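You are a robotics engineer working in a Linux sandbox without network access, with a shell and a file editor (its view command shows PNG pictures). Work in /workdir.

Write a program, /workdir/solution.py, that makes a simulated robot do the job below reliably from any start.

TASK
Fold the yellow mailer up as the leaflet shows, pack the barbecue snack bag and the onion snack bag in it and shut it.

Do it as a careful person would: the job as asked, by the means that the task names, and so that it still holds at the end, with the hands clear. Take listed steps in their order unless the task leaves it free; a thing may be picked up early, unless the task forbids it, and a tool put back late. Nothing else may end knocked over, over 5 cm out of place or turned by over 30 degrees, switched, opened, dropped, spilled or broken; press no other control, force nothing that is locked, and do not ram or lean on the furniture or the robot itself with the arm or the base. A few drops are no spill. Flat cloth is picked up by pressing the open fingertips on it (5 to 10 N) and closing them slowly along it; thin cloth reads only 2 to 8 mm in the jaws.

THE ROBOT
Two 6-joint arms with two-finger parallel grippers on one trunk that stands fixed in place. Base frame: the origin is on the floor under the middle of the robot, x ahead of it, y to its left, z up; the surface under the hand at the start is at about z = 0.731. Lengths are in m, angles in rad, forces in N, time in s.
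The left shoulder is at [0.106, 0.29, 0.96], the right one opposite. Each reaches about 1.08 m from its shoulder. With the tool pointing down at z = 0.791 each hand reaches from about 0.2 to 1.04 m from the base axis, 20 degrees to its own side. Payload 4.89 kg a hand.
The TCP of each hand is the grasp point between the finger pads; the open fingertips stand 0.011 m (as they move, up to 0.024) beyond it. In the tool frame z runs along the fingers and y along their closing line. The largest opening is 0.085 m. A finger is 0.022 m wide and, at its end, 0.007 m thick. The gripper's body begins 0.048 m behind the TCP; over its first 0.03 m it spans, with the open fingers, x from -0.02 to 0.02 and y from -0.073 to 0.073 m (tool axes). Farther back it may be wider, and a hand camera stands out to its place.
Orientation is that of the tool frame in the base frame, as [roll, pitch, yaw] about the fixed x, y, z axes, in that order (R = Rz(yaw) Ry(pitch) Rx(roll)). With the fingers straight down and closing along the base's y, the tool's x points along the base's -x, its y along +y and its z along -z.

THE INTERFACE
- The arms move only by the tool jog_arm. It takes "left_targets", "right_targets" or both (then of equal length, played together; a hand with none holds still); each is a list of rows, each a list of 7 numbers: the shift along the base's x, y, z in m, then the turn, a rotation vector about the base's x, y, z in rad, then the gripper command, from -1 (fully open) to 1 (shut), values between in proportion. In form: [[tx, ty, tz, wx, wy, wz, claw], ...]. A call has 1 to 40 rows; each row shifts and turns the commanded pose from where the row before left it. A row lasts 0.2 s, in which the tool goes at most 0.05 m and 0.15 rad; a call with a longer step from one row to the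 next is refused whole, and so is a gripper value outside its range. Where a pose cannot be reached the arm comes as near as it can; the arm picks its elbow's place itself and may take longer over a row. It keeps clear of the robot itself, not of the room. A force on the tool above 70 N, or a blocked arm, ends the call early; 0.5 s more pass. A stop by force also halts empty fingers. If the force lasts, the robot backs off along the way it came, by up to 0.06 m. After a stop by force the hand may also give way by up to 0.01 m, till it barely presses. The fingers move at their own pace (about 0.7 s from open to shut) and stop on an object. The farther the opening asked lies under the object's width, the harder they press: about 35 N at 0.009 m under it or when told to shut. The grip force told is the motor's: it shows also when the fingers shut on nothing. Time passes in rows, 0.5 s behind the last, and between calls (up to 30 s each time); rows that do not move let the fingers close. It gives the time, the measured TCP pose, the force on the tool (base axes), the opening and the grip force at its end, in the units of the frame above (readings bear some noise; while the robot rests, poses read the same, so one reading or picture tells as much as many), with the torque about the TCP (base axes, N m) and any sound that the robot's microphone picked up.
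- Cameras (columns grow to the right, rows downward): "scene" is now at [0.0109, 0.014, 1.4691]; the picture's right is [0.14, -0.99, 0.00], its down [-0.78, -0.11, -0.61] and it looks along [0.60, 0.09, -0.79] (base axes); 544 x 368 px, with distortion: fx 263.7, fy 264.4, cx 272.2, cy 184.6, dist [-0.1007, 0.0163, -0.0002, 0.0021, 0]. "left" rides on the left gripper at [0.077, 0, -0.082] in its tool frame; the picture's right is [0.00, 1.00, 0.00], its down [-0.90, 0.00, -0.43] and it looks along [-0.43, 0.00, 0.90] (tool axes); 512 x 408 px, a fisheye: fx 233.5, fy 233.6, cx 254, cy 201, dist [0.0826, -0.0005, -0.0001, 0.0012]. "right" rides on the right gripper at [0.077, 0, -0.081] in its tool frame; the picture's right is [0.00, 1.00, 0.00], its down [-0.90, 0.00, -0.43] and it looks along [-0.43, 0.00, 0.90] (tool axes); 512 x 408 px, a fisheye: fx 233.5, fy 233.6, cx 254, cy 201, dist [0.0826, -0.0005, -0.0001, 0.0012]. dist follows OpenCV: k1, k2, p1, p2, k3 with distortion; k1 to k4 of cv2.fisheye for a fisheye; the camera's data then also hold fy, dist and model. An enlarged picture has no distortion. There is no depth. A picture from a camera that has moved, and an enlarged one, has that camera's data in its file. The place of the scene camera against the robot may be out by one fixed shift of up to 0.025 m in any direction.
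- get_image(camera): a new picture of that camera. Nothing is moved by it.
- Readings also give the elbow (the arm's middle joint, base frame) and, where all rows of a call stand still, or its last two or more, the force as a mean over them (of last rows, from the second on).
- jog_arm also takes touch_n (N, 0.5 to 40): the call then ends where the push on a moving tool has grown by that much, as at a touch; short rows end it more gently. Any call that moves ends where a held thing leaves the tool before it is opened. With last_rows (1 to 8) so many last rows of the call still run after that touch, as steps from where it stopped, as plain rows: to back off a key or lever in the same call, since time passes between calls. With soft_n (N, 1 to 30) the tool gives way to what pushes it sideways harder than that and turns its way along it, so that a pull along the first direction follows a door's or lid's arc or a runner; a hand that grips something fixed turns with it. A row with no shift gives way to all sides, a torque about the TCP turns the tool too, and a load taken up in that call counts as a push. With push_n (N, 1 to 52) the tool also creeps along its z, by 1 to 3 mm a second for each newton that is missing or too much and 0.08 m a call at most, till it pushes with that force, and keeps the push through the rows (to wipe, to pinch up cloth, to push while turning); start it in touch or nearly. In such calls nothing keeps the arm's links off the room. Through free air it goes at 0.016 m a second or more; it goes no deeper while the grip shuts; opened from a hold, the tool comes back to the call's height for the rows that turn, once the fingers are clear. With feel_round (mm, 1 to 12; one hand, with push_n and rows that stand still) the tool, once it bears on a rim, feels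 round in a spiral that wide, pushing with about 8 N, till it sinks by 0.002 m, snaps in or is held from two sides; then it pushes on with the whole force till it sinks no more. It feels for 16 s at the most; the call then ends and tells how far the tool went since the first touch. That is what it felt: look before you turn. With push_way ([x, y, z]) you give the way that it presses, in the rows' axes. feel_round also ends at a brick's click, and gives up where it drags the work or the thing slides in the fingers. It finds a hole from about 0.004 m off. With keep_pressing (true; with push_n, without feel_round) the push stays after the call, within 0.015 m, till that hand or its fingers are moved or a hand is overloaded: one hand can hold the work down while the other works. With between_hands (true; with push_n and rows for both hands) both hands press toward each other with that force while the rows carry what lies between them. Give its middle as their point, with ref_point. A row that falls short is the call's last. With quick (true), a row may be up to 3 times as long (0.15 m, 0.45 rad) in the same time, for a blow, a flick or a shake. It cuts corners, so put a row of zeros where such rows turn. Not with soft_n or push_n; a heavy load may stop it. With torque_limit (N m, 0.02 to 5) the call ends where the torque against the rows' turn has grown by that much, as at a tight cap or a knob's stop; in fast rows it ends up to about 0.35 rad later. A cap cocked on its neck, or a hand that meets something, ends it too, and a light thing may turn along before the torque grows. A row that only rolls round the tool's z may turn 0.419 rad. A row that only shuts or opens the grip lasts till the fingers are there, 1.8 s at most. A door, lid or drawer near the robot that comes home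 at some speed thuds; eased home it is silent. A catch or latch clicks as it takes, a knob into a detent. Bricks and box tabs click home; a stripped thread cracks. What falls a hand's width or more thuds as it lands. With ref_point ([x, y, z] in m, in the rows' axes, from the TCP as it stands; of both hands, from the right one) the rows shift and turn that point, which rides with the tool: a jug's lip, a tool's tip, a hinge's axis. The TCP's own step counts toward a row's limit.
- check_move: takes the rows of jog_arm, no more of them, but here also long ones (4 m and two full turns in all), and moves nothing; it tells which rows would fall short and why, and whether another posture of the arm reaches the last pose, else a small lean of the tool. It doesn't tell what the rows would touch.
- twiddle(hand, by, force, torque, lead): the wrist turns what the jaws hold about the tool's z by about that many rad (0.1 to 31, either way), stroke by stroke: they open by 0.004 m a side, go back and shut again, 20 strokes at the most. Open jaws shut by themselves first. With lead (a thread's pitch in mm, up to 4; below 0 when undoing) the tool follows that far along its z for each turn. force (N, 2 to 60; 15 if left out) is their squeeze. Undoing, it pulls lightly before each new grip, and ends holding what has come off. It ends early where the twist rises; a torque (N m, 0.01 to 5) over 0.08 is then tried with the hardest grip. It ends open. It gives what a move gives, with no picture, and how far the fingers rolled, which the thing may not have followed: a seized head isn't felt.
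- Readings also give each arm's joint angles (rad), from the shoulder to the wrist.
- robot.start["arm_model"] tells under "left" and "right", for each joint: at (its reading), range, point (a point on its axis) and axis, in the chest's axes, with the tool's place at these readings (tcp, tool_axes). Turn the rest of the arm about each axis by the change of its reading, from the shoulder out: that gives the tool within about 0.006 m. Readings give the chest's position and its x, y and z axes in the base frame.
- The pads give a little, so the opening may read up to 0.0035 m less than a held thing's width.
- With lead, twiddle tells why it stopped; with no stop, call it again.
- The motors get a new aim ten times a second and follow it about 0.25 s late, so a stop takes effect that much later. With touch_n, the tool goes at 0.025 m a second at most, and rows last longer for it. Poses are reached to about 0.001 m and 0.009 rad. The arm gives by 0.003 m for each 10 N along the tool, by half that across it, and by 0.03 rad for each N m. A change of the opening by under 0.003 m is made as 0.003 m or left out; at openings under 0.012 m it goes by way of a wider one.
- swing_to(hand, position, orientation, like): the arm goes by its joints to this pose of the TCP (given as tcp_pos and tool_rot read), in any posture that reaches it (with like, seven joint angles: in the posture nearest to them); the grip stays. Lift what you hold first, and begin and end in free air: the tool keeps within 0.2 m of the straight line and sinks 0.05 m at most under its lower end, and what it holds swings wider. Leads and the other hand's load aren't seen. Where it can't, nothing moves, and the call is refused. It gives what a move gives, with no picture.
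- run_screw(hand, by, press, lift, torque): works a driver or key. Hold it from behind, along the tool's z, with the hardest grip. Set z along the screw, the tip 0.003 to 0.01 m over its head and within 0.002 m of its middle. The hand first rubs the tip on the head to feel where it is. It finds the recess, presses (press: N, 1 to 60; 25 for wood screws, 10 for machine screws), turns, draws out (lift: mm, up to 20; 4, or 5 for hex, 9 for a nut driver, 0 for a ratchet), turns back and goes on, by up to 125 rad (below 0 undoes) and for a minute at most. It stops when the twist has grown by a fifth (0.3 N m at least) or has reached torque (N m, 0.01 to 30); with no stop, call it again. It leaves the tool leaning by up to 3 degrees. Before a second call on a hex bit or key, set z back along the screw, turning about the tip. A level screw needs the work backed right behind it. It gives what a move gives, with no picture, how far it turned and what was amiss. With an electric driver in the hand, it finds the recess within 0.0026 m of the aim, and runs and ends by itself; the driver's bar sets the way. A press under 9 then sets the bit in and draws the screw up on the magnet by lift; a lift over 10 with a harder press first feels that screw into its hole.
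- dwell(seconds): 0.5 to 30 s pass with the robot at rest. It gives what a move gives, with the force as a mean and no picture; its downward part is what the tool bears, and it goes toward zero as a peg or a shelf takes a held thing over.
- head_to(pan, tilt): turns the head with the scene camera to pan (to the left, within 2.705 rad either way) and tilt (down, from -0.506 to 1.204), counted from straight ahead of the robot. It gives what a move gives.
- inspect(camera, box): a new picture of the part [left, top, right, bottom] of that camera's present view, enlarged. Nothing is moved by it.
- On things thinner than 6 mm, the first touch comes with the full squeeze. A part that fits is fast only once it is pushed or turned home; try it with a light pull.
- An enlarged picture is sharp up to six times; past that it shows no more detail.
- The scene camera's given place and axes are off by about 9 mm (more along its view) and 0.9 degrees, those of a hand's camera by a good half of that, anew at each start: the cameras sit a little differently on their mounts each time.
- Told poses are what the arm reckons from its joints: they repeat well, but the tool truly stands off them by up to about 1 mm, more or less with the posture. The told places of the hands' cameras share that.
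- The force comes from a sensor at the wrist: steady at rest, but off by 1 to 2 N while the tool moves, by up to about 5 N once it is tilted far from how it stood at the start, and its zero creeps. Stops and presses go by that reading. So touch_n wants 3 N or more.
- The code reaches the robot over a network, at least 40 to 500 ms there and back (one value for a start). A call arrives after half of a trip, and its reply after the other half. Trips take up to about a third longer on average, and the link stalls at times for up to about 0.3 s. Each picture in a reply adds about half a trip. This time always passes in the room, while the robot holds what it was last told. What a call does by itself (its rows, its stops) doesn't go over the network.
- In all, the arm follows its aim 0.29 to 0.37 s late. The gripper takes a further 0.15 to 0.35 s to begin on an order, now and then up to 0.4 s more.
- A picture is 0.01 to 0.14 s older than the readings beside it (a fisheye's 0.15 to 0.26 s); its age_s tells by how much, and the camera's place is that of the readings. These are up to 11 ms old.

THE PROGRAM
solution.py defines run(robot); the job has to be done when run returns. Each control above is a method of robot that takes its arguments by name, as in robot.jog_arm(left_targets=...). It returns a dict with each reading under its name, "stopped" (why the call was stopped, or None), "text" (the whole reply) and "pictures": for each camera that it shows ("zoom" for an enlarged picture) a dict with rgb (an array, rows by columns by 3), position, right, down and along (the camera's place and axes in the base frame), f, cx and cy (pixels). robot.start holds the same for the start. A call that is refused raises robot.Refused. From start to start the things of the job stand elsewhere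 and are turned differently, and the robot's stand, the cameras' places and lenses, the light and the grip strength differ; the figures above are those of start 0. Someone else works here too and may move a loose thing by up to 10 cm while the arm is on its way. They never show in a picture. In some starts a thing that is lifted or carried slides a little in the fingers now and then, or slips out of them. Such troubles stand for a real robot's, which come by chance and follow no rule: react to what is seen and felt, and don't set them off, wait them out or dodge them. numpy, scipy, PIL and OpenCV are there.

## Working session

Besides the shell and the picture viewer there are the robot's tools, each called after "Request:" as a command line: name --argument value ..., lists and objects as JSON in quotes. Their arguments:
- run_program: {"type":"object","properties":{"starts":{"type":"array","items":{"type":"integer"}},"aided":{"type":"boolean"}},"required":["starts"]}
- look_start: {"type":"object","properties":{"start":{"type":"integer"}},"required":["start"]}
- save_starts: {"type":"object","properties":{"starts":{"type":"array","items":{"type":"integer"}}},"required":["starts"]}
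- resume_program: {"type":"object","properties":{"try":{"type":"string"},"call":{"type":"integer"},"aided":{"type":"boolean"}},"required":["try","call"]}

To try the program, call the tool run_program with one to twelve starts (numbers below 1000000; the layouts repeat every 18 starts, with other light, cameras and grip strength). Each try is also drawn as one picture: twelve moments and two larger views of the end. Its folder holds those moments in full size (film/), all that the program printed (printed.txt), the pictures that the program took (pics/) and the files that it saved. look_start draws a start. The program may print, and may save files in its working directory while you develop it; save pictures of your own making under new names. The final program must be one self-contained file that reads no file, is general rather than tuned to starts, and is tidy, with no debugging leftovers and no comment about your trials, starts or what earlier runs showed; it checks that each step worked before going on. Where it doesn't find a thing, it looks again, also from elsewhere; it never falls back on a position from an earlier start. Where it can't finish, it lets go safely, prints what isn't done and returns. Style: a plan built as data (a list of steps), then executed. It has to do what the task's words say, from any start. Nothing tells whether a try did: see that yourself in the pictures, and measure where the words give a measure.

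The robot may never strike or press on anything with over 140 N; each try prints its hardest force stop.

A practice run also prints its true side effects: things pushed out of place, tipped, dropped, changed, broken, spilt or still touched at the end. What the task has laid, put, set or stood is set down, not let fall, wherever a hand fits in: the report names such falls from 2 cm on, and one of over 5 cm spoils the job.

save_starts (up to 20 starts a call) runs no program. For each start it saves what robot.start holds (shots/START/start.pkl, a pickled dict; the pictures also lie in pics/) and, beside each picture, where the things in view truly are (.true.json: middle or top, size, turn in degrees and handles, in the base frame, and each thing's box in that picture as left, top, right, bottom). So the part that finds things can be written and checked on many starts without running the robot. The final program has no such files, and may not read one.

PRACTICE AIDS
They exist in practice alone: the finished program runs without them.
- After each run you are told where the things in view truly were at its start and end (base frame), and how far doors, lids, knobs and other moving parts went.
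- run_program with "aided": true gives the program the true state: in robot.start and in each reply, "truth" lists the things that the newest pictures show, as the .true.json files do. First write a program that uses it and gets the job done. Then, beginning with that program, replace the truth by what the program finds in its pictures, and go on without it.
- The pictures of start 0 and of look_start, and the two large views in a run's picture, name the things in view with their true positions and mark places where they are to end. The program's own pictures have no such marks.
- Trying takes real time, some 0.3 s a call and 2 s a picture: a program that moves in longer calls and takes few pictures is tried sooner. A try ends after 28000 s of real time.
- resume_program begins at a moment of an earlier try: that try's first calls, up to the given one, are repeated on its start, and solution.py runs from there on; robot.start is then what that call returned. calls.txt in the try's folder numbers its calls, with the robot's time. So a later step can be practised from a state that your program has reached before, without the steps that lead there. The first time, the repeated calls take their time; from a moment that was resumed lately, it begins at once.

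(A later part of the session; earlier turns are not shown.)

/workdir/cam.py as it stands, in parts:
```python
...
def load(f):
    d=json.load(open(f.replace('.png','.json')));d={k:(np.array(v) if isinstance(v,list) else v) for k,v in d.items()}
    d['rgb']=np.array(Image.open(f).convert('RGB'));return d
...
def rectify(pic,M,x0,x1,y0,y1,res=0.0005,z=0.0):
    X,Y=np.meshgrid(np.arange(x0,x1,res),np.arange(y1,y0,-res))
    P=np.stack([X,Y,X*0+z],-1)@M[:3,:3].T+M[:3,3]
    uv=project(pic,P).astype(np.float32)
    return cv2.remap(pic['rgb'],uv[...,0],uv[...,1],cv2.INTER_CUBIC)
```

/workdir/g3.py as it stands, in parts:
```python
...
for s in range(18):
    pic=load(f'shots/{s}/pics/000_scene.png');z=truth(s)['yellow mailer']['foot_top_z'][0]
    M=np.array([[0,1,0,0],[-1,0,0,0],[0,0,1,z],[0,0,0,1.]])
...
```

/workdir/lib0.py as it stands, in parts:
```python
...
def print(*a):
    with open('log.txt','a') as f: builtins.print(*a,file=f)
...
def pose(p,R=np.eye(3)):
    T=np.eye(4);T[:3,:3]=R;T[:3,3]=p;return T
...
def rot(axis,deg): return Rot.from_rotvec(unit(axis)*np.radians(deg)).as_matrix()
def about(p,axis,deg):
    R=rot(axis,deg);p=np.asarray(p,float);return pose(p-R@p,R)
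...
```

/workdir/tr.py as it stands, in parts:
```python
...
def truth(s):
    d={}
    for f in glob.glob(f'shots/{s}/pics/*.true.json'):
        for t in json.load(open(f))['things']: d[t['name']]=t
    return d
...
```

```bash
cd /workdir && ls && cat lib0.py && cat kin.py && cat cam.py && cat tr.py && cat mont.py
```

```text
a1.py
a2.py
cam.py
e1.py
e2.py
e3.py
e4.py
e5.py
e6.py
e7.py
g.py
g2.py
g3.py
kin.py
lib0.py
mont.py
pics
runs
shots
solution.py
start0
tr.py
truepose.pkl
import numpy as np, json, time
from scipy.spatial.transform import Rotation as Rot
HANDS=('left','right')
import builtins
def print(*a):
    with open('log.txt','a') as f: builtins.print(*a,file=f)
def unit(v):
    v=np.asarray(v,float); return v/np.linalg.norm(v)
def pose(p,R=np.eye(3)):
    T=np.eye(4);T[:3,:3]=R;T[:3,3]=p;return T
def axes(z,x):
    z=unit(z);x=np.asarray(x,float);x=unit(x-z*(x@z));return np.column_stack([x,np.cross(z,x),z])
def rot(axis,deg): return Rot.from_rotvec(unit(axis)*np.radians(deg)).as_matrix()
def about(p,axis,deg):
    R=rot(axis,deg);p=np.asarray(p,float);return pose(p-R@p,R)
def claw(w): return float(np.clip(1-2*w/0.085,-1,1))
class Bot:
    def __init__(s,robot):
        s.robot=robot;s.last=robot.start
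        s.cmd={h:s.meas(h) for h in HANDS}
        s.w={h:(0.0 if s.last[h+'_gripper_force']>5 else s.last[h+'_width']) for h in HANDS}
        s.truth={}
        s.note(robot.start)
    def note(s,r):
        if 'left_tcp_pos' in r: s.last=r
        t=r.get('truth')
        if t:
            if isinstance(t,dict): t=t.get('things',[])
            s.fresh={x['name'].replace('yellow mailer ',''):x for x in t}
            s.truth.update(s.fresh)
        return r
    def meas(s,h): return pose(s.last[h+'_tcp_pos'],Rot.from_euler('xyz',s.last[h+'_tool_rot']).as_matrix())
    def force(s,h): return np.array(s.last[h+'_force'])
    def move(s,left=None,right=None,v=0.2,wv=0.7,wl=None,wr=None,hold=0,**kw):
        paths={h:p for h,p in zip(HANDS,(left,right)) if p is not None}
        for h,w in zip(HANDS,(wl,wr)):
            if w is not None: s.w[h]=w; paths.setdefault(h,[s.cmd[h]])
        paths={h:([p] if isinstance(p,np.ndarray) and p.ndim==2 else list(p)) for h,p in paths.items()}
        n=max(len(p) for p in paths.values())
        rows={h:[] for h in paths};cur=dict(s.cmd)
        for i in range(n):
            d={}
            for h,p in paths.items():
                T=p[min(i,len(p)-1)]
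                d[h]=np.r_[T[:3,3]-cur[h][:3,3],Rot.from_matrix(T[:3,:3]@cur[h][:3,:3].T).as_rotvec()];cur[h]=T
            k=max(1,int(np.ceil(max(max(np.linalg.norm(x[:3])/(v*.2),np.linalg.norm(x[3:])/(wv*.2)) for x in d.values()))))
            for h in paths: rows[h]+=[[*map(float,d[h]/k),claw(s.w[h])]]*k
        for h in paths: rows[h]+=[[0,0,0,0,0,0,claw(s.w[h])]]*hold
        N=len(next(iter(rows.values())))
        for i in range(0,N,40):
            r=s.note(s.robot.jog_arm(**{h+'_targets':rows[h][i:i+40] for h in rows},**kw))
            extra=[l for l in r['text'].split('\n') if not l.startswith(('left_','right_','chest','head','clock','left joints','right joints')) and 'changed by as much' not in l]
            if extra: print('   >',extra)
            if 'out of reach' in r['text']: raise RuntimeError('reach')
            if r['stopped']:
                for h in HANDS: s.cmd[h]=s.meas(h)
                return r
        s.cmd=cur
        if 'push_n' in kw or 'soft_n' in kw:
            for h in paths: s.cmd[h]=s.meas(h)
        return r
    def pic(s,cam='scene'): return s.note(s.robot.get_image(camera=cam))
    def zoom(s,cam,box): return s.note(s.robot.inspect(camera=cam,box=[int(b) for b in box]))
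    def mailer(s):
        m=s.truth['yellow mailer']
        return pose([*m['centre'][:2],m['foot_top_z'][0]],rot([0,0,1],m['yaw']))
    def ang(s,tag=''):
        m=s.fresh.get('yellow mailer',{})
        print(tag,'t=%.1f'%s.last['clock'],m.get('centre'),m.get('yaw'),m.get('tilt'),{k:v['now'] for k,v in s.fresh.items() if abs(v.get('now',0))>0.5})
    def st(s,h,tag='',M=np.eye(4)):
        print(tag,h,(np.linalg.inv(M)@s.meas(h))[:3,3].round(4),'F',(M[:3,:3].T@s.force(h)).round(1),'w',s.last[h+'_width'],s.last[h+'_gripper_force'])
TIP=0.024
def tip(p,z,x,l=TIP):
    R=axes(z,x);return pose(np.asarray(p,float)-l*R[:,2],R)
def arm(hand,T):
    """Joint angles (6) and link points for a tool pose; None if out of reach."""
    S=np.array([1,-1,1.]) if hand=='left' else np.ones(3)
    p,x,z=T[:3,3]*S,T[:3,0]*S,T[:3,2]*S
    B=np.array([0.06,-0.42,0.96]);up=np.array([0,0,1.])
    W=p-0.242*z;r=W-B
    h=np.arctan2(r[1],r[0])-np.arcsin(min(1,0.134/np.hypot(r[0],r[1])))
    e=np.array([np.cos(h),np.sin(h),0]);n=np.array([-e[1],e[0],0])
    q5=np.arccos(np.clip(z@n,-1,1));phi=np.arctan2(-z@e,-z[2])
    u=np.cos(phi)*e-np.sin(phi)*up
    V=W-0.1*u;a,c=(V-B)@e,(V-B)[2];D=np.hypot(a,c)
    q3=np.arccos(np.clip((D*D-0.425**2-0.392**2)/(2*0.425*0.392),-1,1))
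    q1=np.arctan2(a,c)-np.arctan2(0.392*np.sin(q3),0.425+0.392*np.cos(q3))
    q6=np.arctan2(np.cross(-u,x)@z,-u@x)
    E=B+0.425*(np.sin(q1)*e+np.cos(q1)*up)
    pts=np.array([B+0.138*n,E+0.138*n,E+0.007*n,V-0.127*n,V,W,p-0.1*z,p])*S
    return np.array([h,q1,q3,q1+q3-phi,q5,q6]),pts,D
import numpy as np, json, cv2
from PIL import Image
def load(f):
    d=json.load(open(f.replace('.png','.json')));d={k:(np.array(v) if isinstance(v,list) else v) for k,v in d.items()}
    d['rgb']=np.array(Image.open(f).convert('RGB'));return d
def project(pic,P):
    d=np.asarray(P,float)-pic['position']
    x,y,z=d@pic['right'],d@pic['down'],d@pic['along']
    k=pic.get('dist');m=pic.get('model')
    if m=='fisheye':
        r=np.hypot(x,y)+1e-12;t=np.arctan2(r,z)
        s=t*(1+k[0]*t**2+k[1]*t**4+k[2]*t**6+k[3]*t**8)/r;x,y=x*s,y*s
    else:
        x,y=x/z,y/z
        if m=='radial':
            r2=x*x+y*y;s=1+k[0]*r2+k[1]*r2**2+k[4]*r2**3
            x,y=x*s+2*k[2]*x*y+k[3]*(r2+2*x*x),y*s+k[2]*(r2+2*y*y)+2*k[3]*x*y
    return np.stack([pic['cx']+pic['f']*x,pic['cy']+pic.get('fy',pic['f'])*y],-1)
def rectify(pic,M,x0,x1,y0,y1,res=0.0005,z=0.0):
    X,Y=np.meshgrid(np.arange(x0,x1,res),np.arange(y1,y0,-res))
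    P=np.stack([X,Y,X*0+z],-1)@M[:3,:3].T+M[:3,3]
    uv=project(pic,P).astype(np.float32)
    return cv2.remap(pic['rgb'],uv[...,0],uv[...,1],cv2.INTER_CUBIC)
import json,glob,sys
def truth(s):
    d={}
    for f in glob.glob(f'shots/{s}/pics/*.true.json'):
        for t in json.load(open(f))['things']: d[t['name']]=t
    return d
if __name__=='__main__':
    for s in range(18):
        d=truth(s)
        print(s)
        for n,t in d.items():
            if 'moves' not in t or s==1: print('   ',n,{k:v for k,v in t.items() if k not in('name','box')})
import sys
from PIL import Image, ImageDraw
def mont(out,fs,cols=3,scale=1.0):
    ims=[Image.open(f).convert('RGB') for f in fs]
    ims=[i.resize((int(i.width*scale),int(i.height*scale)),Image.LANCZOS) for i in ims]
    w=max(i.width for i in ims);h=max(i.height for i in ims)
    rows=(len(ims)+cols-1)//cols
    W=Image.new('RGB',(w*cols,h*rows))
    for k,i in enumerate(ims):
        W.paste(i,(w*(k%cols),h*(k//cols)))
        ImageDraw.Draw(W).text((w*(k%cols)+2,h*(k//cols)+2),fs[k].split('/')[-1],fill=(255,0,255))
    W.save(out)
if __name__=='__main__':
    mont(sys.argv[1],sys.argv[4:],int(sys.argv[2]),float(sys.argv[3]))
```

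View /workdir/start0/pics/000_scene.png

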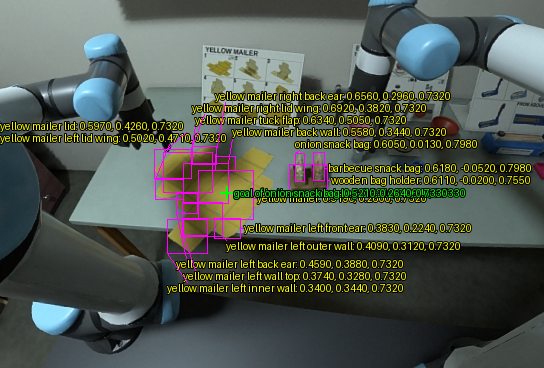

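```bash
cd /workdir && ls runs pics && ls runs/002*/pics runs/003*/pics; cat e6.py; cat e7.py
```

```text
pics:
all0.png
all1.png
m.png
r.png

runs:
002_start4
003_start17
004_start17
005_start17
006_start17
007_start17
008_start17
009_start17
010_start17
011_start13
012_start13
013_start13
014_start13
015_start13
runs/002_start4/pics:
000_left.json
000_left.png
000_right.json
000_right.png
000_scene.json
000_scene.png
001_zoom.json
001_zoom.png
002_zoom.json
002_zoom.png
003_zoom.json
003_zoom.png
004_zoom.json
004_zoom.png
005_zoom.json
005_zoom.png
006_zoom.json
006_zoom.png
007_zoom.json
007_zoom.png
008_zoom.json
008_zoom.png
009_zoom.json
009_zoom.png
010_zoom.json
010_zoom.png
011_zoom.json
011_zoom.png

runs/003_start17/pics:
000_left.json
000_left.png
000_right.json
000_right.png
000_scene.json
000_scene.png
002_left.json
002_left.png
004_left.json
004_left.png
007_left.json
007_left.png
014_scene.json
014_scene.png
016_scene.json
016_scene.png
import pickle
def run(robot):
    b=Bot(robot);rng=np.random.default_rng(0);out=[]
    b.move(left=pose([0.6,0.1,0.85],axes([0,0,-1],[-1,0,0])),right=pose([0.55,-0.3,1.0],axes([0,0,-1],[-1,0,0])),wl=0,wr=0)
    def row(A,B):return [*map(float,B[:3,3]-A[:3,3]),*map(float,Rot.from_matrix(B[:3,:3]@A[:3,:3].T).as_rotvec()),1]
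    def rnd(mx,c=0,sp=np.pi):
        t=np.radians(rng.uniform(0,mx));a=c+rng.uniform(-sp,sp)
        z=[np.sin(t)*np.cos(a),np.sin(t)*np.sin(a),-np.cos(t)]
        return rot(z,rng.uniform(-100,100))@axes(z,[-1,0,0])
    for j in range(12):
        c=np.array([0.6,0.1,0.87]);Lp=pose(c,rnd(50,-np.pi/2,1.5));b.move(left=Lp)
        for i in range(15):
            a=rng.uniform(-0.9,0.9)
            R=rnd(50,np.pi/2,1.5);p=c+rng.uniform(-0.03,0.03,3)
            A=pose(p-0.3*np.array([np.sin(a),np.cos(a),0]),R);B=pose(p,R)
            r=robot.check_move(right_targets=[row(b.cmd['right'],A),row(A,B)])
            out.append((Lp,A,B,r['text']))
    pickle.dump(out,open('probe.pkl','wb'))
    M=b.mailer()
    d=lambda v:pose(M[:3,:3]@np.array(v,float))
    L=lambda p:M@tip(p,[0,0,-1],[0,-1,0])
    b.move(left=L([-0.17,0.08,0.1]),right=L([0.17,0.08,0.25]))
    b.move(left=L([-0.17,0.08,0.01]),right=L([0.17,0.08,0.01]))
    b.move(left=L([-0.17,0.08,-0.002]),right=L([0.17,0.08,-0.002]),v=0.02)
    b.move(left=L([-0.17,-0.0,-0.002]),right=L([0.17,-0.0,-0.002]),v=0.06);b.st('left','',M);b.st('right','',M);b.ang()
    b.move(left=L([-0.17,0,0.1]),right=L([0.17,0,0.1]))
    M=b.mailer()
    L=lambda p:M@tip(np.add(p,[-0.05,0.03,0.0]),[0.57,0,-0.82],[-1,0,0],0.024)
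    Q=lambda p:M@tip(p,[-0.3,0.65,-0.7],[1,0,0])
    b.move(left=L([0,0,0.02]),right=Q([0.06,-0.15,0.05]),wr=0,wl=0.0)
    b.move(left=L([0,0,-0.01]),touch_n=4,v=0.01);b.st('left','touch',M)
    b.move(left=pose([0,0,-0.006])@b.cmd['left']);b.st('left','pin',M)
    b.move(right=[Q([0.06,-0.15,-0.02]),Q([0.06,-0.127,-0.02])],v=0.08);b.st('right','under',M)
    b.pic('right');b.ang()
    for a in (20,40,60,75,90,105,120):
        arc=[Q([0.06,-0.127,-0.02]),Q([0.06,-0.122,0.012])]+[Q([0.06,-0.056-0.055*np.cos(t),0.055*np.sin(t)]) for t in np.radians(np.linspace(13,max(13,a-10),5))]
        if a>70:arc=arc[1:]
        b.move(right=arc,v=0.08,hold=3);b.st('right',a,M);b.ang()
        b.move(right=arc[::-1],v=0.08,hold=3);b.st('right','off',M);b.ang()
    b.note(robot.dwell(seconds=15));b.ang()
    b.pic();b.ang()
def run(robot):
    b=Bot(robot);M=b.mailer();b.w={'left':0,'right':0}
    d=lambda v:pose(M[:3,:3]@np.array(v,float))
    L=lambda p:M@tip(p,[0,0,-1],[0,-1,0],0.011)
    Q=lambda p:M@tip(p,[0,0,-1],[1,0,0])
    b.move(left=d([0,0,0.1])@b.cmd['left'],right=d([0.05,0,0.1])@b.cmd['right'])
    b.move(right=[Q([0.2,0.1,0.17]),Q([0.1,0.26,0.1]),Q([0.1,0.26,0.008])])
    b.move(left=[L([0,0.035,0.1]),L([0,0.035,0.01])],wl=0.085)
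    b.move(left=L([0,0.035,-0.01]),touch_n=4,v=0.01);b.st('left','touch',M)
    b.move(right=Q([0.1,0.26,-0.01]),touch_n=3,v=0.01);b.st('right','touch',M)
    b.move(left=pose([0,0,-0.012])@b.cmd['left']);b.st('left','pin',M)
    b.move(right=d([-0.014,0,0])@b.cmd['right'],v=0.03);b.st('right','near',M)
    way=list(map(float,-M[:3,0]))
    b.move(right=b.cmd['right'],hold=8,push_n=4,push_way=way);b.st('right','pushed',M);b.ang()
    T0=d([-0.001,0,0])@b.cmd['right'];r=0.204
    b.move(right=[d([0,-r*(1-np.cos(t)),r*np.sin(t)])@T0 for t in np.radians([0,2,5,10,15,20,25,30,35,40])],v=0.07,push_n=4,push_way=way)
    b.st('right','lifted',M);b.ang()
    b.pic('right')
    b.move(right=d([0.02,0,0])@b.cmd['right']);b.ang('off')
    b.pic()
    c=np.array(robot.get_image(camera='scene')['pictures']['scene']['position'])
```

```bash
cd /workdir && python3 -c "
from tr import truth
import json
d=truth(13)
for n,t in d.items(): print(n,{k:v for k,v in t.items() if k not in('name','box')})
"; cat e4.py e5.py
```

```text
yellow mailer {'centre': [0.649, 0.031, 0.727], 'size': [0.171, 0.112, 0.002], 'yaw': -105.0, 'tilt': 0, 'foot_top_z': [0.726, 0.728]}
barbecue snack bag {'centre': [0.675, -0.269, 0.793], 'size': [0.064, 0.026, 0.098], 'yaw': 85.0, 'tilt': 0, 'foot_top_z': [0.744, 0.842]}
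yellow mailer inside {'top': [0.653, 0.03, 0.728], 'size': [0.132, 0.086], 'yaw': -105.0}
onion snack bag {'centre': [0.609, -0.263, 0.793], 'size': [0.064, 0.026, 0.098], 'yaw': 85.0, 'tilt': 0, 'foot_top_z': [0.744, 0.842]}
bag spout {'centre': [0.771, -0.448, 0.759], 'size': [0.048, 0.048, 0.066], 'yaw': -96.0, 'tilt': 0, 'foot_top_z': [0.726, 0.792]}
yellow mailer left front ear {'centre': [0.589, 0.158, 0.727], 'handles': [[0.597, 0.176, 0.727]], 'moves': 'turns', 'axis': [0.97, -0.25, 0.0], 'pivot': [0.581, 0.135, 0.727], 'now': -0.0, 'shut_open': [90.0, 0.0]}
yellow mailer front wall {'centre': [0.561, 0.054, 0.727], 'moves': 'turns', 'axis': [0.25, 0.97, 0.0], 'pivot': [0.595, 0.045, 0.727], 'now': 0.0, 'shut_open': [90.0, 0.0]}
wooden bag holder {'centre': [0.642, -0.266, 0.75], 'size': [0.09, 0.124, 0.048], 'yaw': 85.0, 'tilt': 0, 'foot_top_z': [0.726, 0.774]}
spacer sleeve {'centre': [0.818, -0.523, 0.794], 'size': [0.027, 0.027, 0.135], 'yaw': -96.0, 'tilt': 0, 'foot_top_z': [0.726, 0.861]}
yellow mailer left outer wall {'centre': [0.68, 0.149, 0.727], 'moves': 'turns', 'axis': [0.97, -0.25, 0.0], 'pivot': [0.671, 0.114, 0.727], 'now': -0.0, 'shut_open': [90.0, 0.0]}
yellow mailer left wall top {'centre': [0.689, 0.186, 0.727], 'moves': 'turns', 'axis': [0.97, -0.25, 0.0], 'pivot': [0.689, 0.183, 0.727], 'now': 0.0, 'shut_open': [90.0, 0.0]}
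yellow mailer left inner wall {'centre': [0.699, 0.222, 0.727], 'handles': [[0.706, 0.249, 0.727]], 'moves': 'turns', 'axis': [0.97, -0.25, 0.0], 'pivot': [0.69, 0.188, 0.727], 'now': 0.0, 'shut_open': [90.0, 0.0]}
yellow mailer right front ear {'centre': [0.535, -0.051, 0.727], 'handles': [[0.533, -0.071, 0.727]], 'moves': 'turns', 'axis': [-0.97, 0.25, 0.0], 'pivot': [0.539, -0.027, 0.727], 'now': -0.0, 'shut_open': [90.0, 0.0]}
yellow mailer left back ear {'centre': [0.764, 0.113, 0.727], 'handles': [[0.765, 0.132, 0.727]], 'moves': 'turns', 'axis': [0.97, -0.25, 0.0], 'pivot': [0.76, 0.088, 0.727], 'now': 0.0, 'shut_open': [90.0, 0.0]}
yellow mailer right inner wall {'centre': [0.599, -0.161, 0.727], 'handles': [[0.592, -0.188, 0.727]], 'moves': 'turns', 'axis': [-0.97, 0.25, 0.0], 'pivot': [0.608, -0.127, 0.727], 'now': 0.0, 'shut_open': [90.0, 0.0]}
yellow mailer back wall {'centre': [0.738, 0.008, 0.727], 'moves': 'turns', 'axis': [-0.25, -0.97, 0.0], 'pivot': [0.703, 0.017, 0.727], 'now': -0.0, 'shut_open': [90.0, 0.0]}
def run(robot):
    b=Bot(robot);M=b.mailer()
    L=lambda p:M@tip(p,[0,0,-1],[0,-1,0],0.011)
    d=lambda v:pose(M[:3,:3]@np.array(v,float))
    b.move(left=L([0,0,0.01]),wl=0.085)
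    b.move(left=L([0,0,-0.01]),touch_n=4,v=0.01);b.st('left','touch',M)
    for dz in (0.002,0.004):
        b.move(left=pose([0,0,-dz])@b.cmd['left']);b.st('left','pin',M)
        for v,sp in (([-0.04,0,0],0.03),([0.04,0,0],0.1),([0,-0.04,0],0.05)):
            b.move(left=d(v)@b.cmd['left'],v=sp);b.st('left',v,M);b.ang()
        for a in (15,-15):
            b.move(left=about(b.cmd['left'][:3,3],[0,0,1],a)@b.cmd['left'],wv=0.3);b.st('left',a,M);b.ang()
    b.move(left=d([0,0,0.05])@b.cmd['left'])
    M=b.mailer()
    L=lambda p:M@tip(np.add(p,[-0.03,0.01,0.0]),[0.57,0,-0.82],[-1,0,0],0.011)
    Q=lambda p:M@tip(p,[-0.35,0.8,-0.45],[1,0,0])
    b.move(left=L([0,0,0.02]),right=Q([0.04,-0.15,0.05]),wr=0,wl=0.06)
    b.move(left=L([0,0,-0.01]),touch_n=4,v=0.01);b.st('left','touch',M)
    b.move(left=pose([0,0,-0.006])@b.cmd['left']);b.st('left','pin',M)
    b.move(right=[Q([0.04,-0.14,-0.015]),Q([0.04,-0.112,-0.015])],v=0.08);b.st('right','under',M)
    b.pic('right');b.ang()
    for a in (20,40,60,75,90,105):
        arc=[Q([0.04,-0.056-0.055*np.cos(t),0.055*np.sin(t)]) for t in np.radians(np.linspace(-12 if a<50 else 5,a-8,8))]
        b.move(right=arc,v=0.06,hold=3);b.st('right',a,M);b.ang()
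        b.move(right=arc[::-1],v=0.08,hold=3);b.st('right','off',M);b.ang()
    b.note(robot.dwell(seconds=15));b.ang()
    b.pic();b.ang()
def run(robot):
    b=Bot(robot);M=b.mailer()
    L=lambda p:M@tip(np.add(p,[-0.05,0.03,0.0]),[0.57,0,-0.82],[-1,0,0],0.024)
    Q=lambda p:M@tip(p,[-0.45,0.55,-0.7],[1,0,0])
    b.move(left=L([0,0,0.02]),right=Q([0.06,-0.15,0.05]),wr=0,wl=0.0)
    b.move(left=L([0,0,-0.01]),touch_n=4,v=0.01);b.st('left','touch',M)
    b.move(left=pose([0,0,-0.006])@b.cmd['left']);b.st('left','pin',M)
    b.move(right=[Q([0.06,-0.15,-0.02]),Q([0.06,-0.127,-0.02])],v=0.08);b.st('right','under',M)
    b.pic('right');b.ang()
    b.move(right=[Q([0.06,-0.127,0.012])],v=0.08,hold=3);b.st('right','up',M);b.ang()
    for a in (20,40,60,75,90,105,120):
        arc=[Q([0.06,-0.127,-0.02]),Q([0.06,-0.127,0.012])]+[Q([0.06,-0.056-0.055*np.cos(t),0.055*np.sin(t)]) for t in np.radians(np.linspace(13,max(13,a-10),5))]
        if a>70:arc=arc[1:]
        b.move(right=arc,v=0.08,hold=3);b.st('right',a,M);b.ang()
        b.move(right=arc[::-1],v=0.08,hold=3);b.st('right','off',M);b.ang()
    b.note(robot.dwell(seconds=15));b.ang()
    b.pic();b.ang()
```

```bash
cd /workdir && python3 mont.py pics/m.png 3 1.0 runs/002_start4/pics/00[1-9]_zoom.png
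```

```text
(no output)
```

View /workdir/pics/m.png

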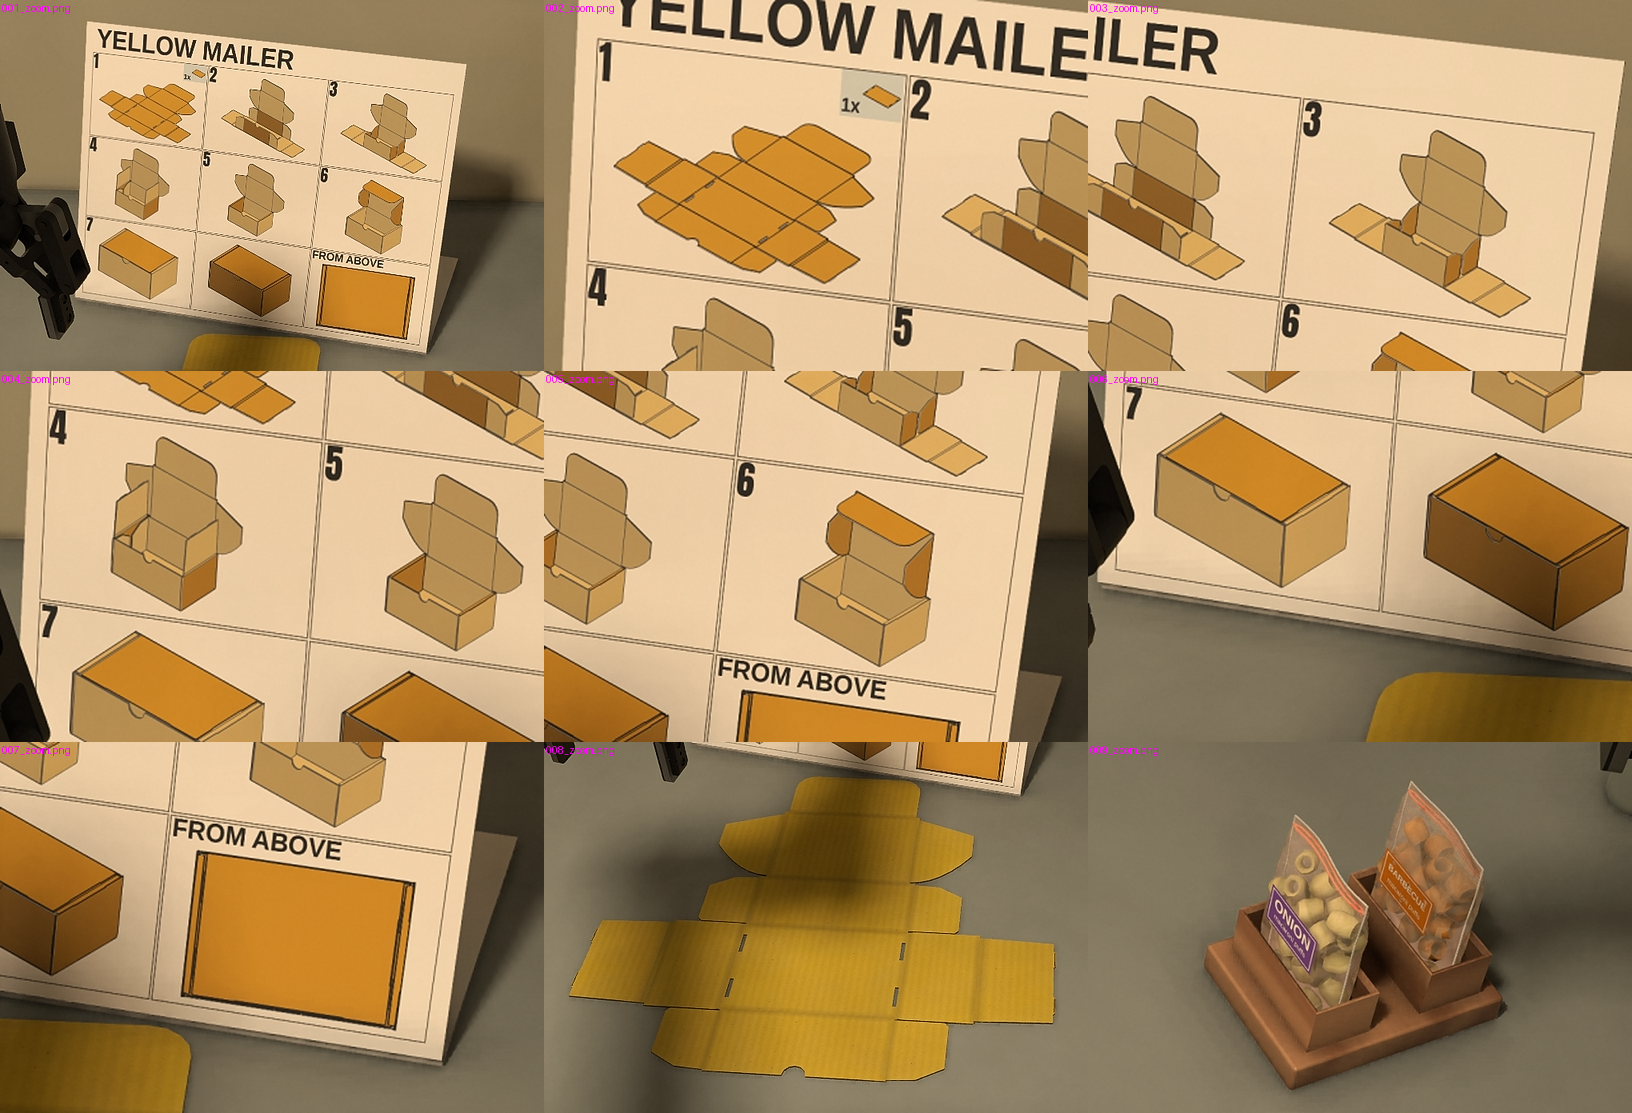

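```bash
cd /workdir && python3 -c "
from tr import truth
for s in range(18):
    d=truth(s)
    m=d['yellow mailer'];h=d['wooden bag holder']
    print(s,'M',m['centre'][:2],m['yaw'],'H',h['centre'][:2],h['yaw'],[(n[:10],t['centre'][:2],t.get('yaw')) for n,t in d.items() if 'mailer' not in n and 'snack' not in n and 'holder' not in n and 'centre' in t])
"; cat runs/014*/log.txt | cut -c1-200 | head -60
```

```text
0 M [0.519, 0.26] -25.0 H [0.611, -0.02] 11.0 []
1 M [0.578, 0.194] -92.0 H [0.631, -0.088] -38.0 []
2 M [0.688, -0.054] -110.0 H [0.554, -0.392] -105.0 []
3 M [0.744, -0.02] -153.0 H [0.631, -0.312] -88.0 [('bag spout', [0.777, -0.511], -103.0)]
4 M [0.637, 0.327] -80.0 H [0.702, -0.056] 37.0 []
5 M [0.576, 0.213] -23.0 H [0.711, -0.052] 5.0 [('bag spout', [0.831, -0.185], -79.0)]
6 M [0.712, 0.141] -157.0 H [0.662, -0.245] 139.0 [('bag spout', [0.824, -0.407], -96.0)]
7 M [0.51, 0.191] -106.0 H [0.477, -0.143] 85.0 [('bag spout', [0.672, -0.33], -95.0), ('spacer sle', [0.721, -0.405], -95.0)]
8 M [0.79, 0.194] -140.0 H [0.655, -0.185] 135.0 [('bag spout', [0.801, -0.423], -100.0), ('spacer sle', [0.843, -0.501], -100.0)]
9 M [0.584, 0.203] -128.0 H [0.581, -0.137] 33.0 [('bag spout', [0.663, -0.335], -102.0)]
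10 M [0.619, 0.138] 148.0 H [0.653, -0.193] 123.0 [('bag spout', [0.8, -0.33], -88.0), ('spacer sle', [0.858, -0.398], -88.0)]
11 M [0.587, 0.275] -106.0 H [0.617, -0.149] 136.0 []
12 M [0.679, -0.007] -142.0 H [0.579, -0.342] 64.0 [('bag spout', [0.716, -0.564], -103.0), ('spacer sle', [0.754, -0.645], -103.0)]
13 M [0.649, 0.031] -105.0 H [0.642, -0.266] 85.0 [('bag spout', [0.771, -0.448], -96.0), ('spacer sle', [0.818, -0.523], -96.0)]
14 M [0.515, 0.271] -100.0 H [0.535, -0.061] -10.0 [('bag spout', [0.735, -0.201], -81.0)]
15 M [0.639, 0.017] -149.0 H [0.469, -0.378] -156.0 [('bag spout', [0.636, -0.582], -105.0), ('spacer sle', [0.671, -0.664], -105.0), ('spill dish', [0.783, -0.652], -105.0)]
16 M [0.621, 0.063] -23.0 H [0.667, -0.275] -58.0 [('bag spout', [0.797, -0.432], -90.0), ('spacer sle', [0.852, -0.502], -90.0)]
17 M [0.522, 0.227] -92.0 H [0.522, -0.122] -59.0 [('bag spout', [0.722, -0.312], -86.0), ('spacer sle', [0.782, -0.378], -86.0)]
touch left [-0.0307  0.0516  0.0276] F [-0.   0.2  2.4] w 0.0 17.8
pin left [-0.0308  0.0518  0.0263] F [ 0.3 -4.4 21. ] w 0.0 16.9
105 right [ 0.0516 -0.0526  0.0686] F [-0.2 -1.7 -0.7] w 0.0 16.6
 t=136.5 [0.594, 0.043, 0.727] -99.0 0 {'front wall': 116.3}
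off t=139.1 [0.594, 0.043, 0.727] -99.0 0 {'front wall': 59.9}
120 right [ 0.0518 -0.0407  0.0632] F [ 0.4 -1.5 -0.6] w 0.0 16.5
 t=142.1 [0.594, 0.043, 0.727] -99.0 0 {'front wall': 130.1}
off t=144.6 [0.594, 0.043, 0.727] -99.0 0 {'front wall': 68.0}
135 right [ 0.0518 -0.0299  0.0553] F [-0.8 -4.   1.2] w 0.0 16.3
 t=147.6 [0.595, 0.043, 0.727] -98.0 0 {'front wall': 142.8, 'right front ear': -9.1, 'left front ear': -9.1}
off t=150.1 [0.595, 0.043, 0.727] -98.0 0 {'front wall': 76.1, 'right front ear': -0.7, 'left front ear': -0.7}
150 right [ 0.0517 -0.0225  0.0467] F [ 2.1 -8.8  6.4] w 0.0 11.1
 t=153.1 [0.597, 0.042, 0.727] -98.0 0 {'right front ear': -35.1, 'front wall': 153.1, 'left front ear': -35.1}
off t=155.7 [0.597, 0.042, 0.727] -98.0 0 {'front wall': 83.2, 'right front ear': -16.5, 'left front ear': -16.5}
 t=155.7 [0.597, 0.042, 0.727] -98.0 0 {'front wall': 83.2, 'right front ear': -16.5, 'left front ear': -16.5}
80 right [ 0.0527 -0.0656  0.0797] F [0.6 1.  0.6] w 0.0 16.4
 t=162.2 [0.597, 0.042, 0.729] -98.0 1 {'back wall': 1.2, 'front wall': 65.4, 'right front ear': -16.5, 'left front ear': -16.5}
off right [ 0.0525 -0.0259  0.0725] F [0.6 0.2 0. ] w 0.0 16.9
off t=164.7 [0.597, 0.042, 0.727] -98.0 0 {'front wall': 75.8, 'right front ear': -15.8, 'left front ear': -15.8}
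60 right [ 0.0526 -0.0854  0.0727] F [0.4 1.5 0.2] w 0.0 16.0
 t=167.3 [0.597, 0.042, 0.728] -98.0 0 {'front wall': 49.4, 'right front ear': -4.2, 'left front ear': -4.2}
off right [ 0.0529 -0.0259  0.0724] F [ 0.7  0.2 -0.1] w 0.0 16.6
off t=169.9 [0.597, 0.042, 0.727] -98.0 0 {'front wall': 66.7, 'right front ear': -8.9, 'left front ear': -8.9}
45 right [ 0.0528 -0.0986  0.0631] F [-0.1  0.7  0.3] w 0.0 16.8
 t=172.4 [0.597, 0.042, 0.727] -98.0 0 {'front wall': 34.3, 'right front ear': -2.3, 'left front ear': -2.3}
off right [ 0.0527 -0.0265  0.0723] F [-0.1 -0.3 -0.2] w 0.0 16.1
off t=175.0 [0.597, 0.042, 0.727] -98.0 0 {'front wall': 62.9, 'right front ear': -7.4, 'left front ear': -7.4}
```

```bash
cd /workdir && cat > top.py <<'E'
import numpy as np,cv2
from cam import *
from tr import truth
ims=[]
for s in range(18):
    p=load(f'shots/{s}/pics/000_scene.png');z=truth(s)['yellow mailer']['foot_top_z'][0]
    M=np.eye(4);M[:3,:3]=[[0,1,0],[-1,0,0],[0,0,1]];M[2,3]=z
    res=0.005
    im=rectify(p,M,-0.9,0.7,0.1,1.3,res).copy()
    for y in (0.42,-0.42): cv2.circle(im,(int((-y+0.9)/res),int((1.3-0.06)/res)),int(0.92/res),(255,0,0),1)
    cv2.putText(im,str(s),(5,20),0,0.7,(255,0,255),2)
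    ims.append(im)
Image.fromarray(np.vstack([np.hstack(ims[i:i+6]) for i in (0,6,12)])).save('pics/m.png')
E
python3 top.py
```

```text
(no output)
```

View /workdir/pics/m.png

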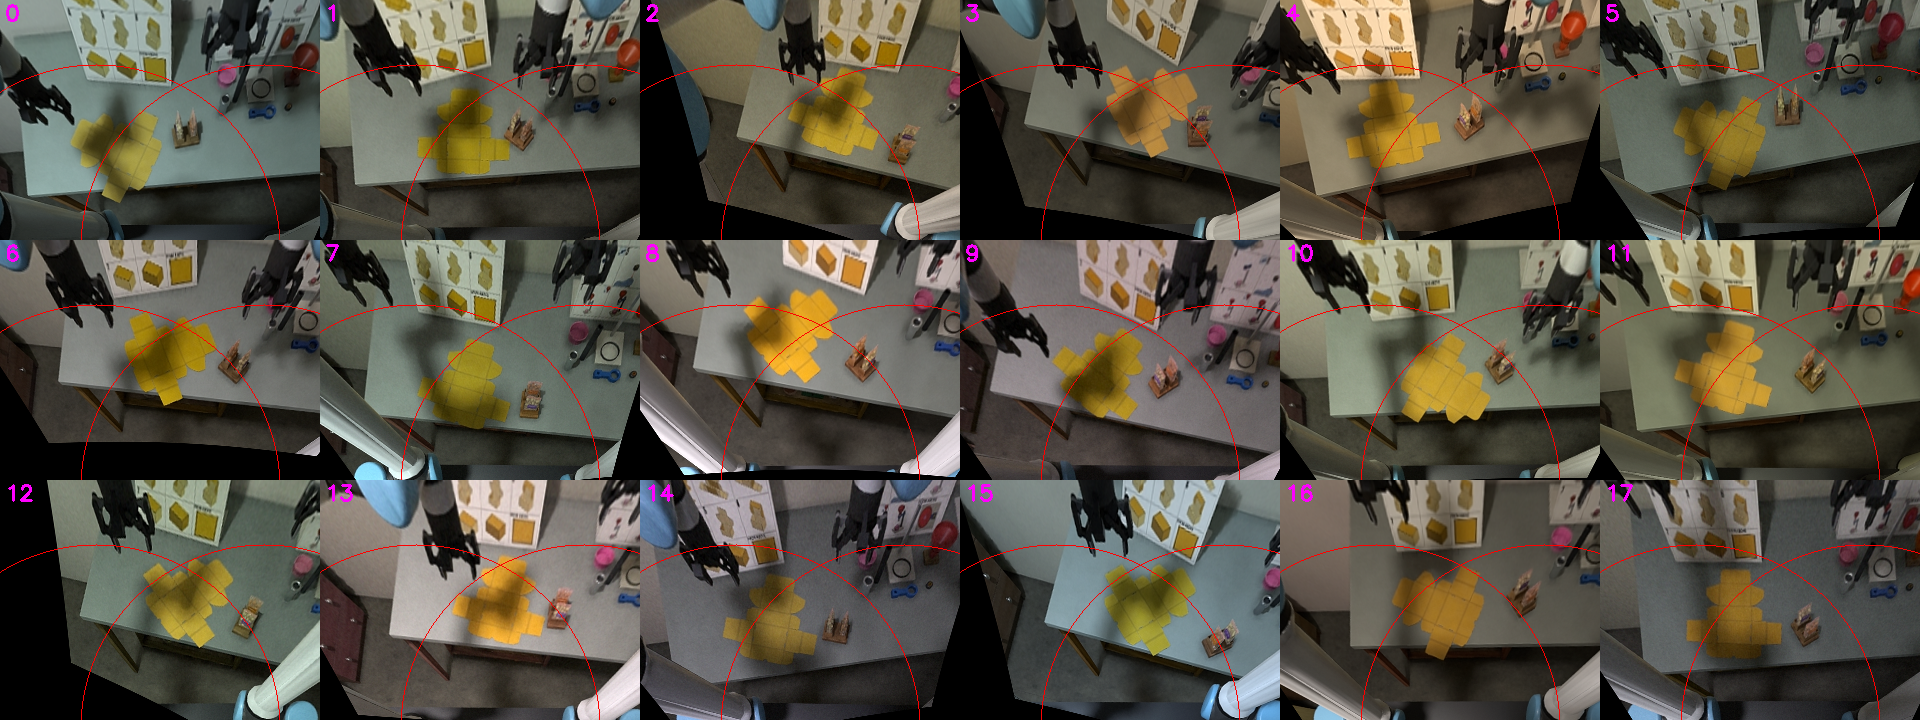

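```bash
cd /workdir && cat > model.py <<'E'
def mirrored(pts, sx=1, sy=1):
    return np.array(pts, float) * [sx, sy] / 1000
def arc(cx, cy, r, a, b, n=5):
    return [(cx + r * np.cos(t), cy + r * np.sin(t)) for t in np.radians(np.linspace(a, b, n))]
def blank():
    """name: (parent, outward direction, distance of the crease from the middle, outline)."""
    ear = [(83.4, 126), (110, 124), (134.5, 109.5), (134.5, 63), (130, 58), (83.4, 57.5)]
    wing = [(77.5, 129), (90, 131), (105, 139), (122, 153), (140, 175), (140, 210), (77.5, 231)]
    box = lambda x0, x1, y0, y1: [(x0, y0), (x1, y0), (x1, y1), (x0, y1)]
    P = {'base': (None, None, 0, mirrored(box(-85.8, 85.8, -56, 56))),
         'front': ('base', (0, -1), 56, mirrored([(83.4, -128), (83.4, -56), (-83.4, -56), (-83.4, -128)] + arc(0, -128, 10, 180, 0))),
         'back': ('base', (0, 1), 56, mirrored(box(-83.4, 83.4, 56, 128))),
         'lid': ('back', (0, 1), 128, mirrored(box(-77.5, 77.5, 128, 238))),
         'tuck': ('lid', (0, 1), 238, mirrored([(-73, 238), (73, 238)] + arc(53, 284, 20, 0, 90) + arc(-53, 284, 20, 90, 180)))}
    for side, s in (('left', -1), ('right', 1)):
        P[side + ' front ear'] = ('front', (s, 0), 83.4, mirrored(ear, s, -1))
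        P[side + ' back ear'] = ('back', (s, 0), 83.4, mirrored(ear, s))
        P[side + ' outer'] = ('base', (s, 0), 85.8, mirrored(box(85.8, 157.8, -56, 56), s))
        P[side + ' top'] = (side + ' outer', (s, 0), 157.8, mirrored(box(157.8, 162.6, -54, 54), s))
        P[side + ' inner'] = (side + ' top', (s, 0), 162.6, mirrored([(162.6, -53.5), (232.5, -50.5), (232.5, 50.5), (162.6, 53.5)], s))
        P[side + ' wing'] = ('lid', (s, 0), 77.5, mirrored(wing, s))
    return P
PANELS = blank()
def panel_pose(name, angles):
    """Where the flat panel goes, in the mailer's frame, at these crease angles (degrees)."""
    parent, out, at, _ = PANELS[name]
    if parent is None:
        return np.eye(4)
    o = np.array([*out, 0.])
    return panel_pose(parent, angles) @ about(o * at / 1000 + [0, 0, 0.001], np.cross(o, [0, 0, 1]), angles.get(name, 0))
def put(T, p):
    return np.asarray(p, float) @ T[:3, :3].T + T[:3, 3]
E
cat > t1.py <<'E'
import pickle,cv2,builtins
exec(open('lib0.py').read());exec(open('model.py').read());print=builtins.print
from cam import *
from tr import truth
tp=pickle.load(open('truepose.pkl','rb'))
s=13
p=load(f'shots/{s}/pics/000_scene.png');z=truth(s)['yellow mailer']['foot_top_z'][0]
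print(tp[s])
M=pose([*tp[s][0],z],rot([0,0,1],np.degrees(tp[s][1])))
E=pose([*tp[s][0],z],rot([0,0,1],-96))
res=0.001
im=rectify(p,E,-0.55,0.55,-0.25,0.45,res).copy()
for n,P in PANELS.items():
    q=put(np.linalg.inv(E)@M,np.c_[P[3],np.zeros(len(P[3]))])
    cv2.polylines(im,[np.int32(np.c_[(q[:,0]+.55)/res,(0.45-q[:,1])/res])],True,(255,0,0),1)
for y in np.arange(-0.2,0.45,0.05):
    v=int((0.45-y)/res);cv2.line(im,(250,v),(270,v),(0,0,255));cv2.putText(im,'%.2f'%y,(200,v),0,0.4,(0,0,255))
Image.fromarray(im).save('pics/m.png')
E
python3 t1.py
```

```text
(array([0.64917386, 0.03077791]), np.float64(-1.824548099918528))
```

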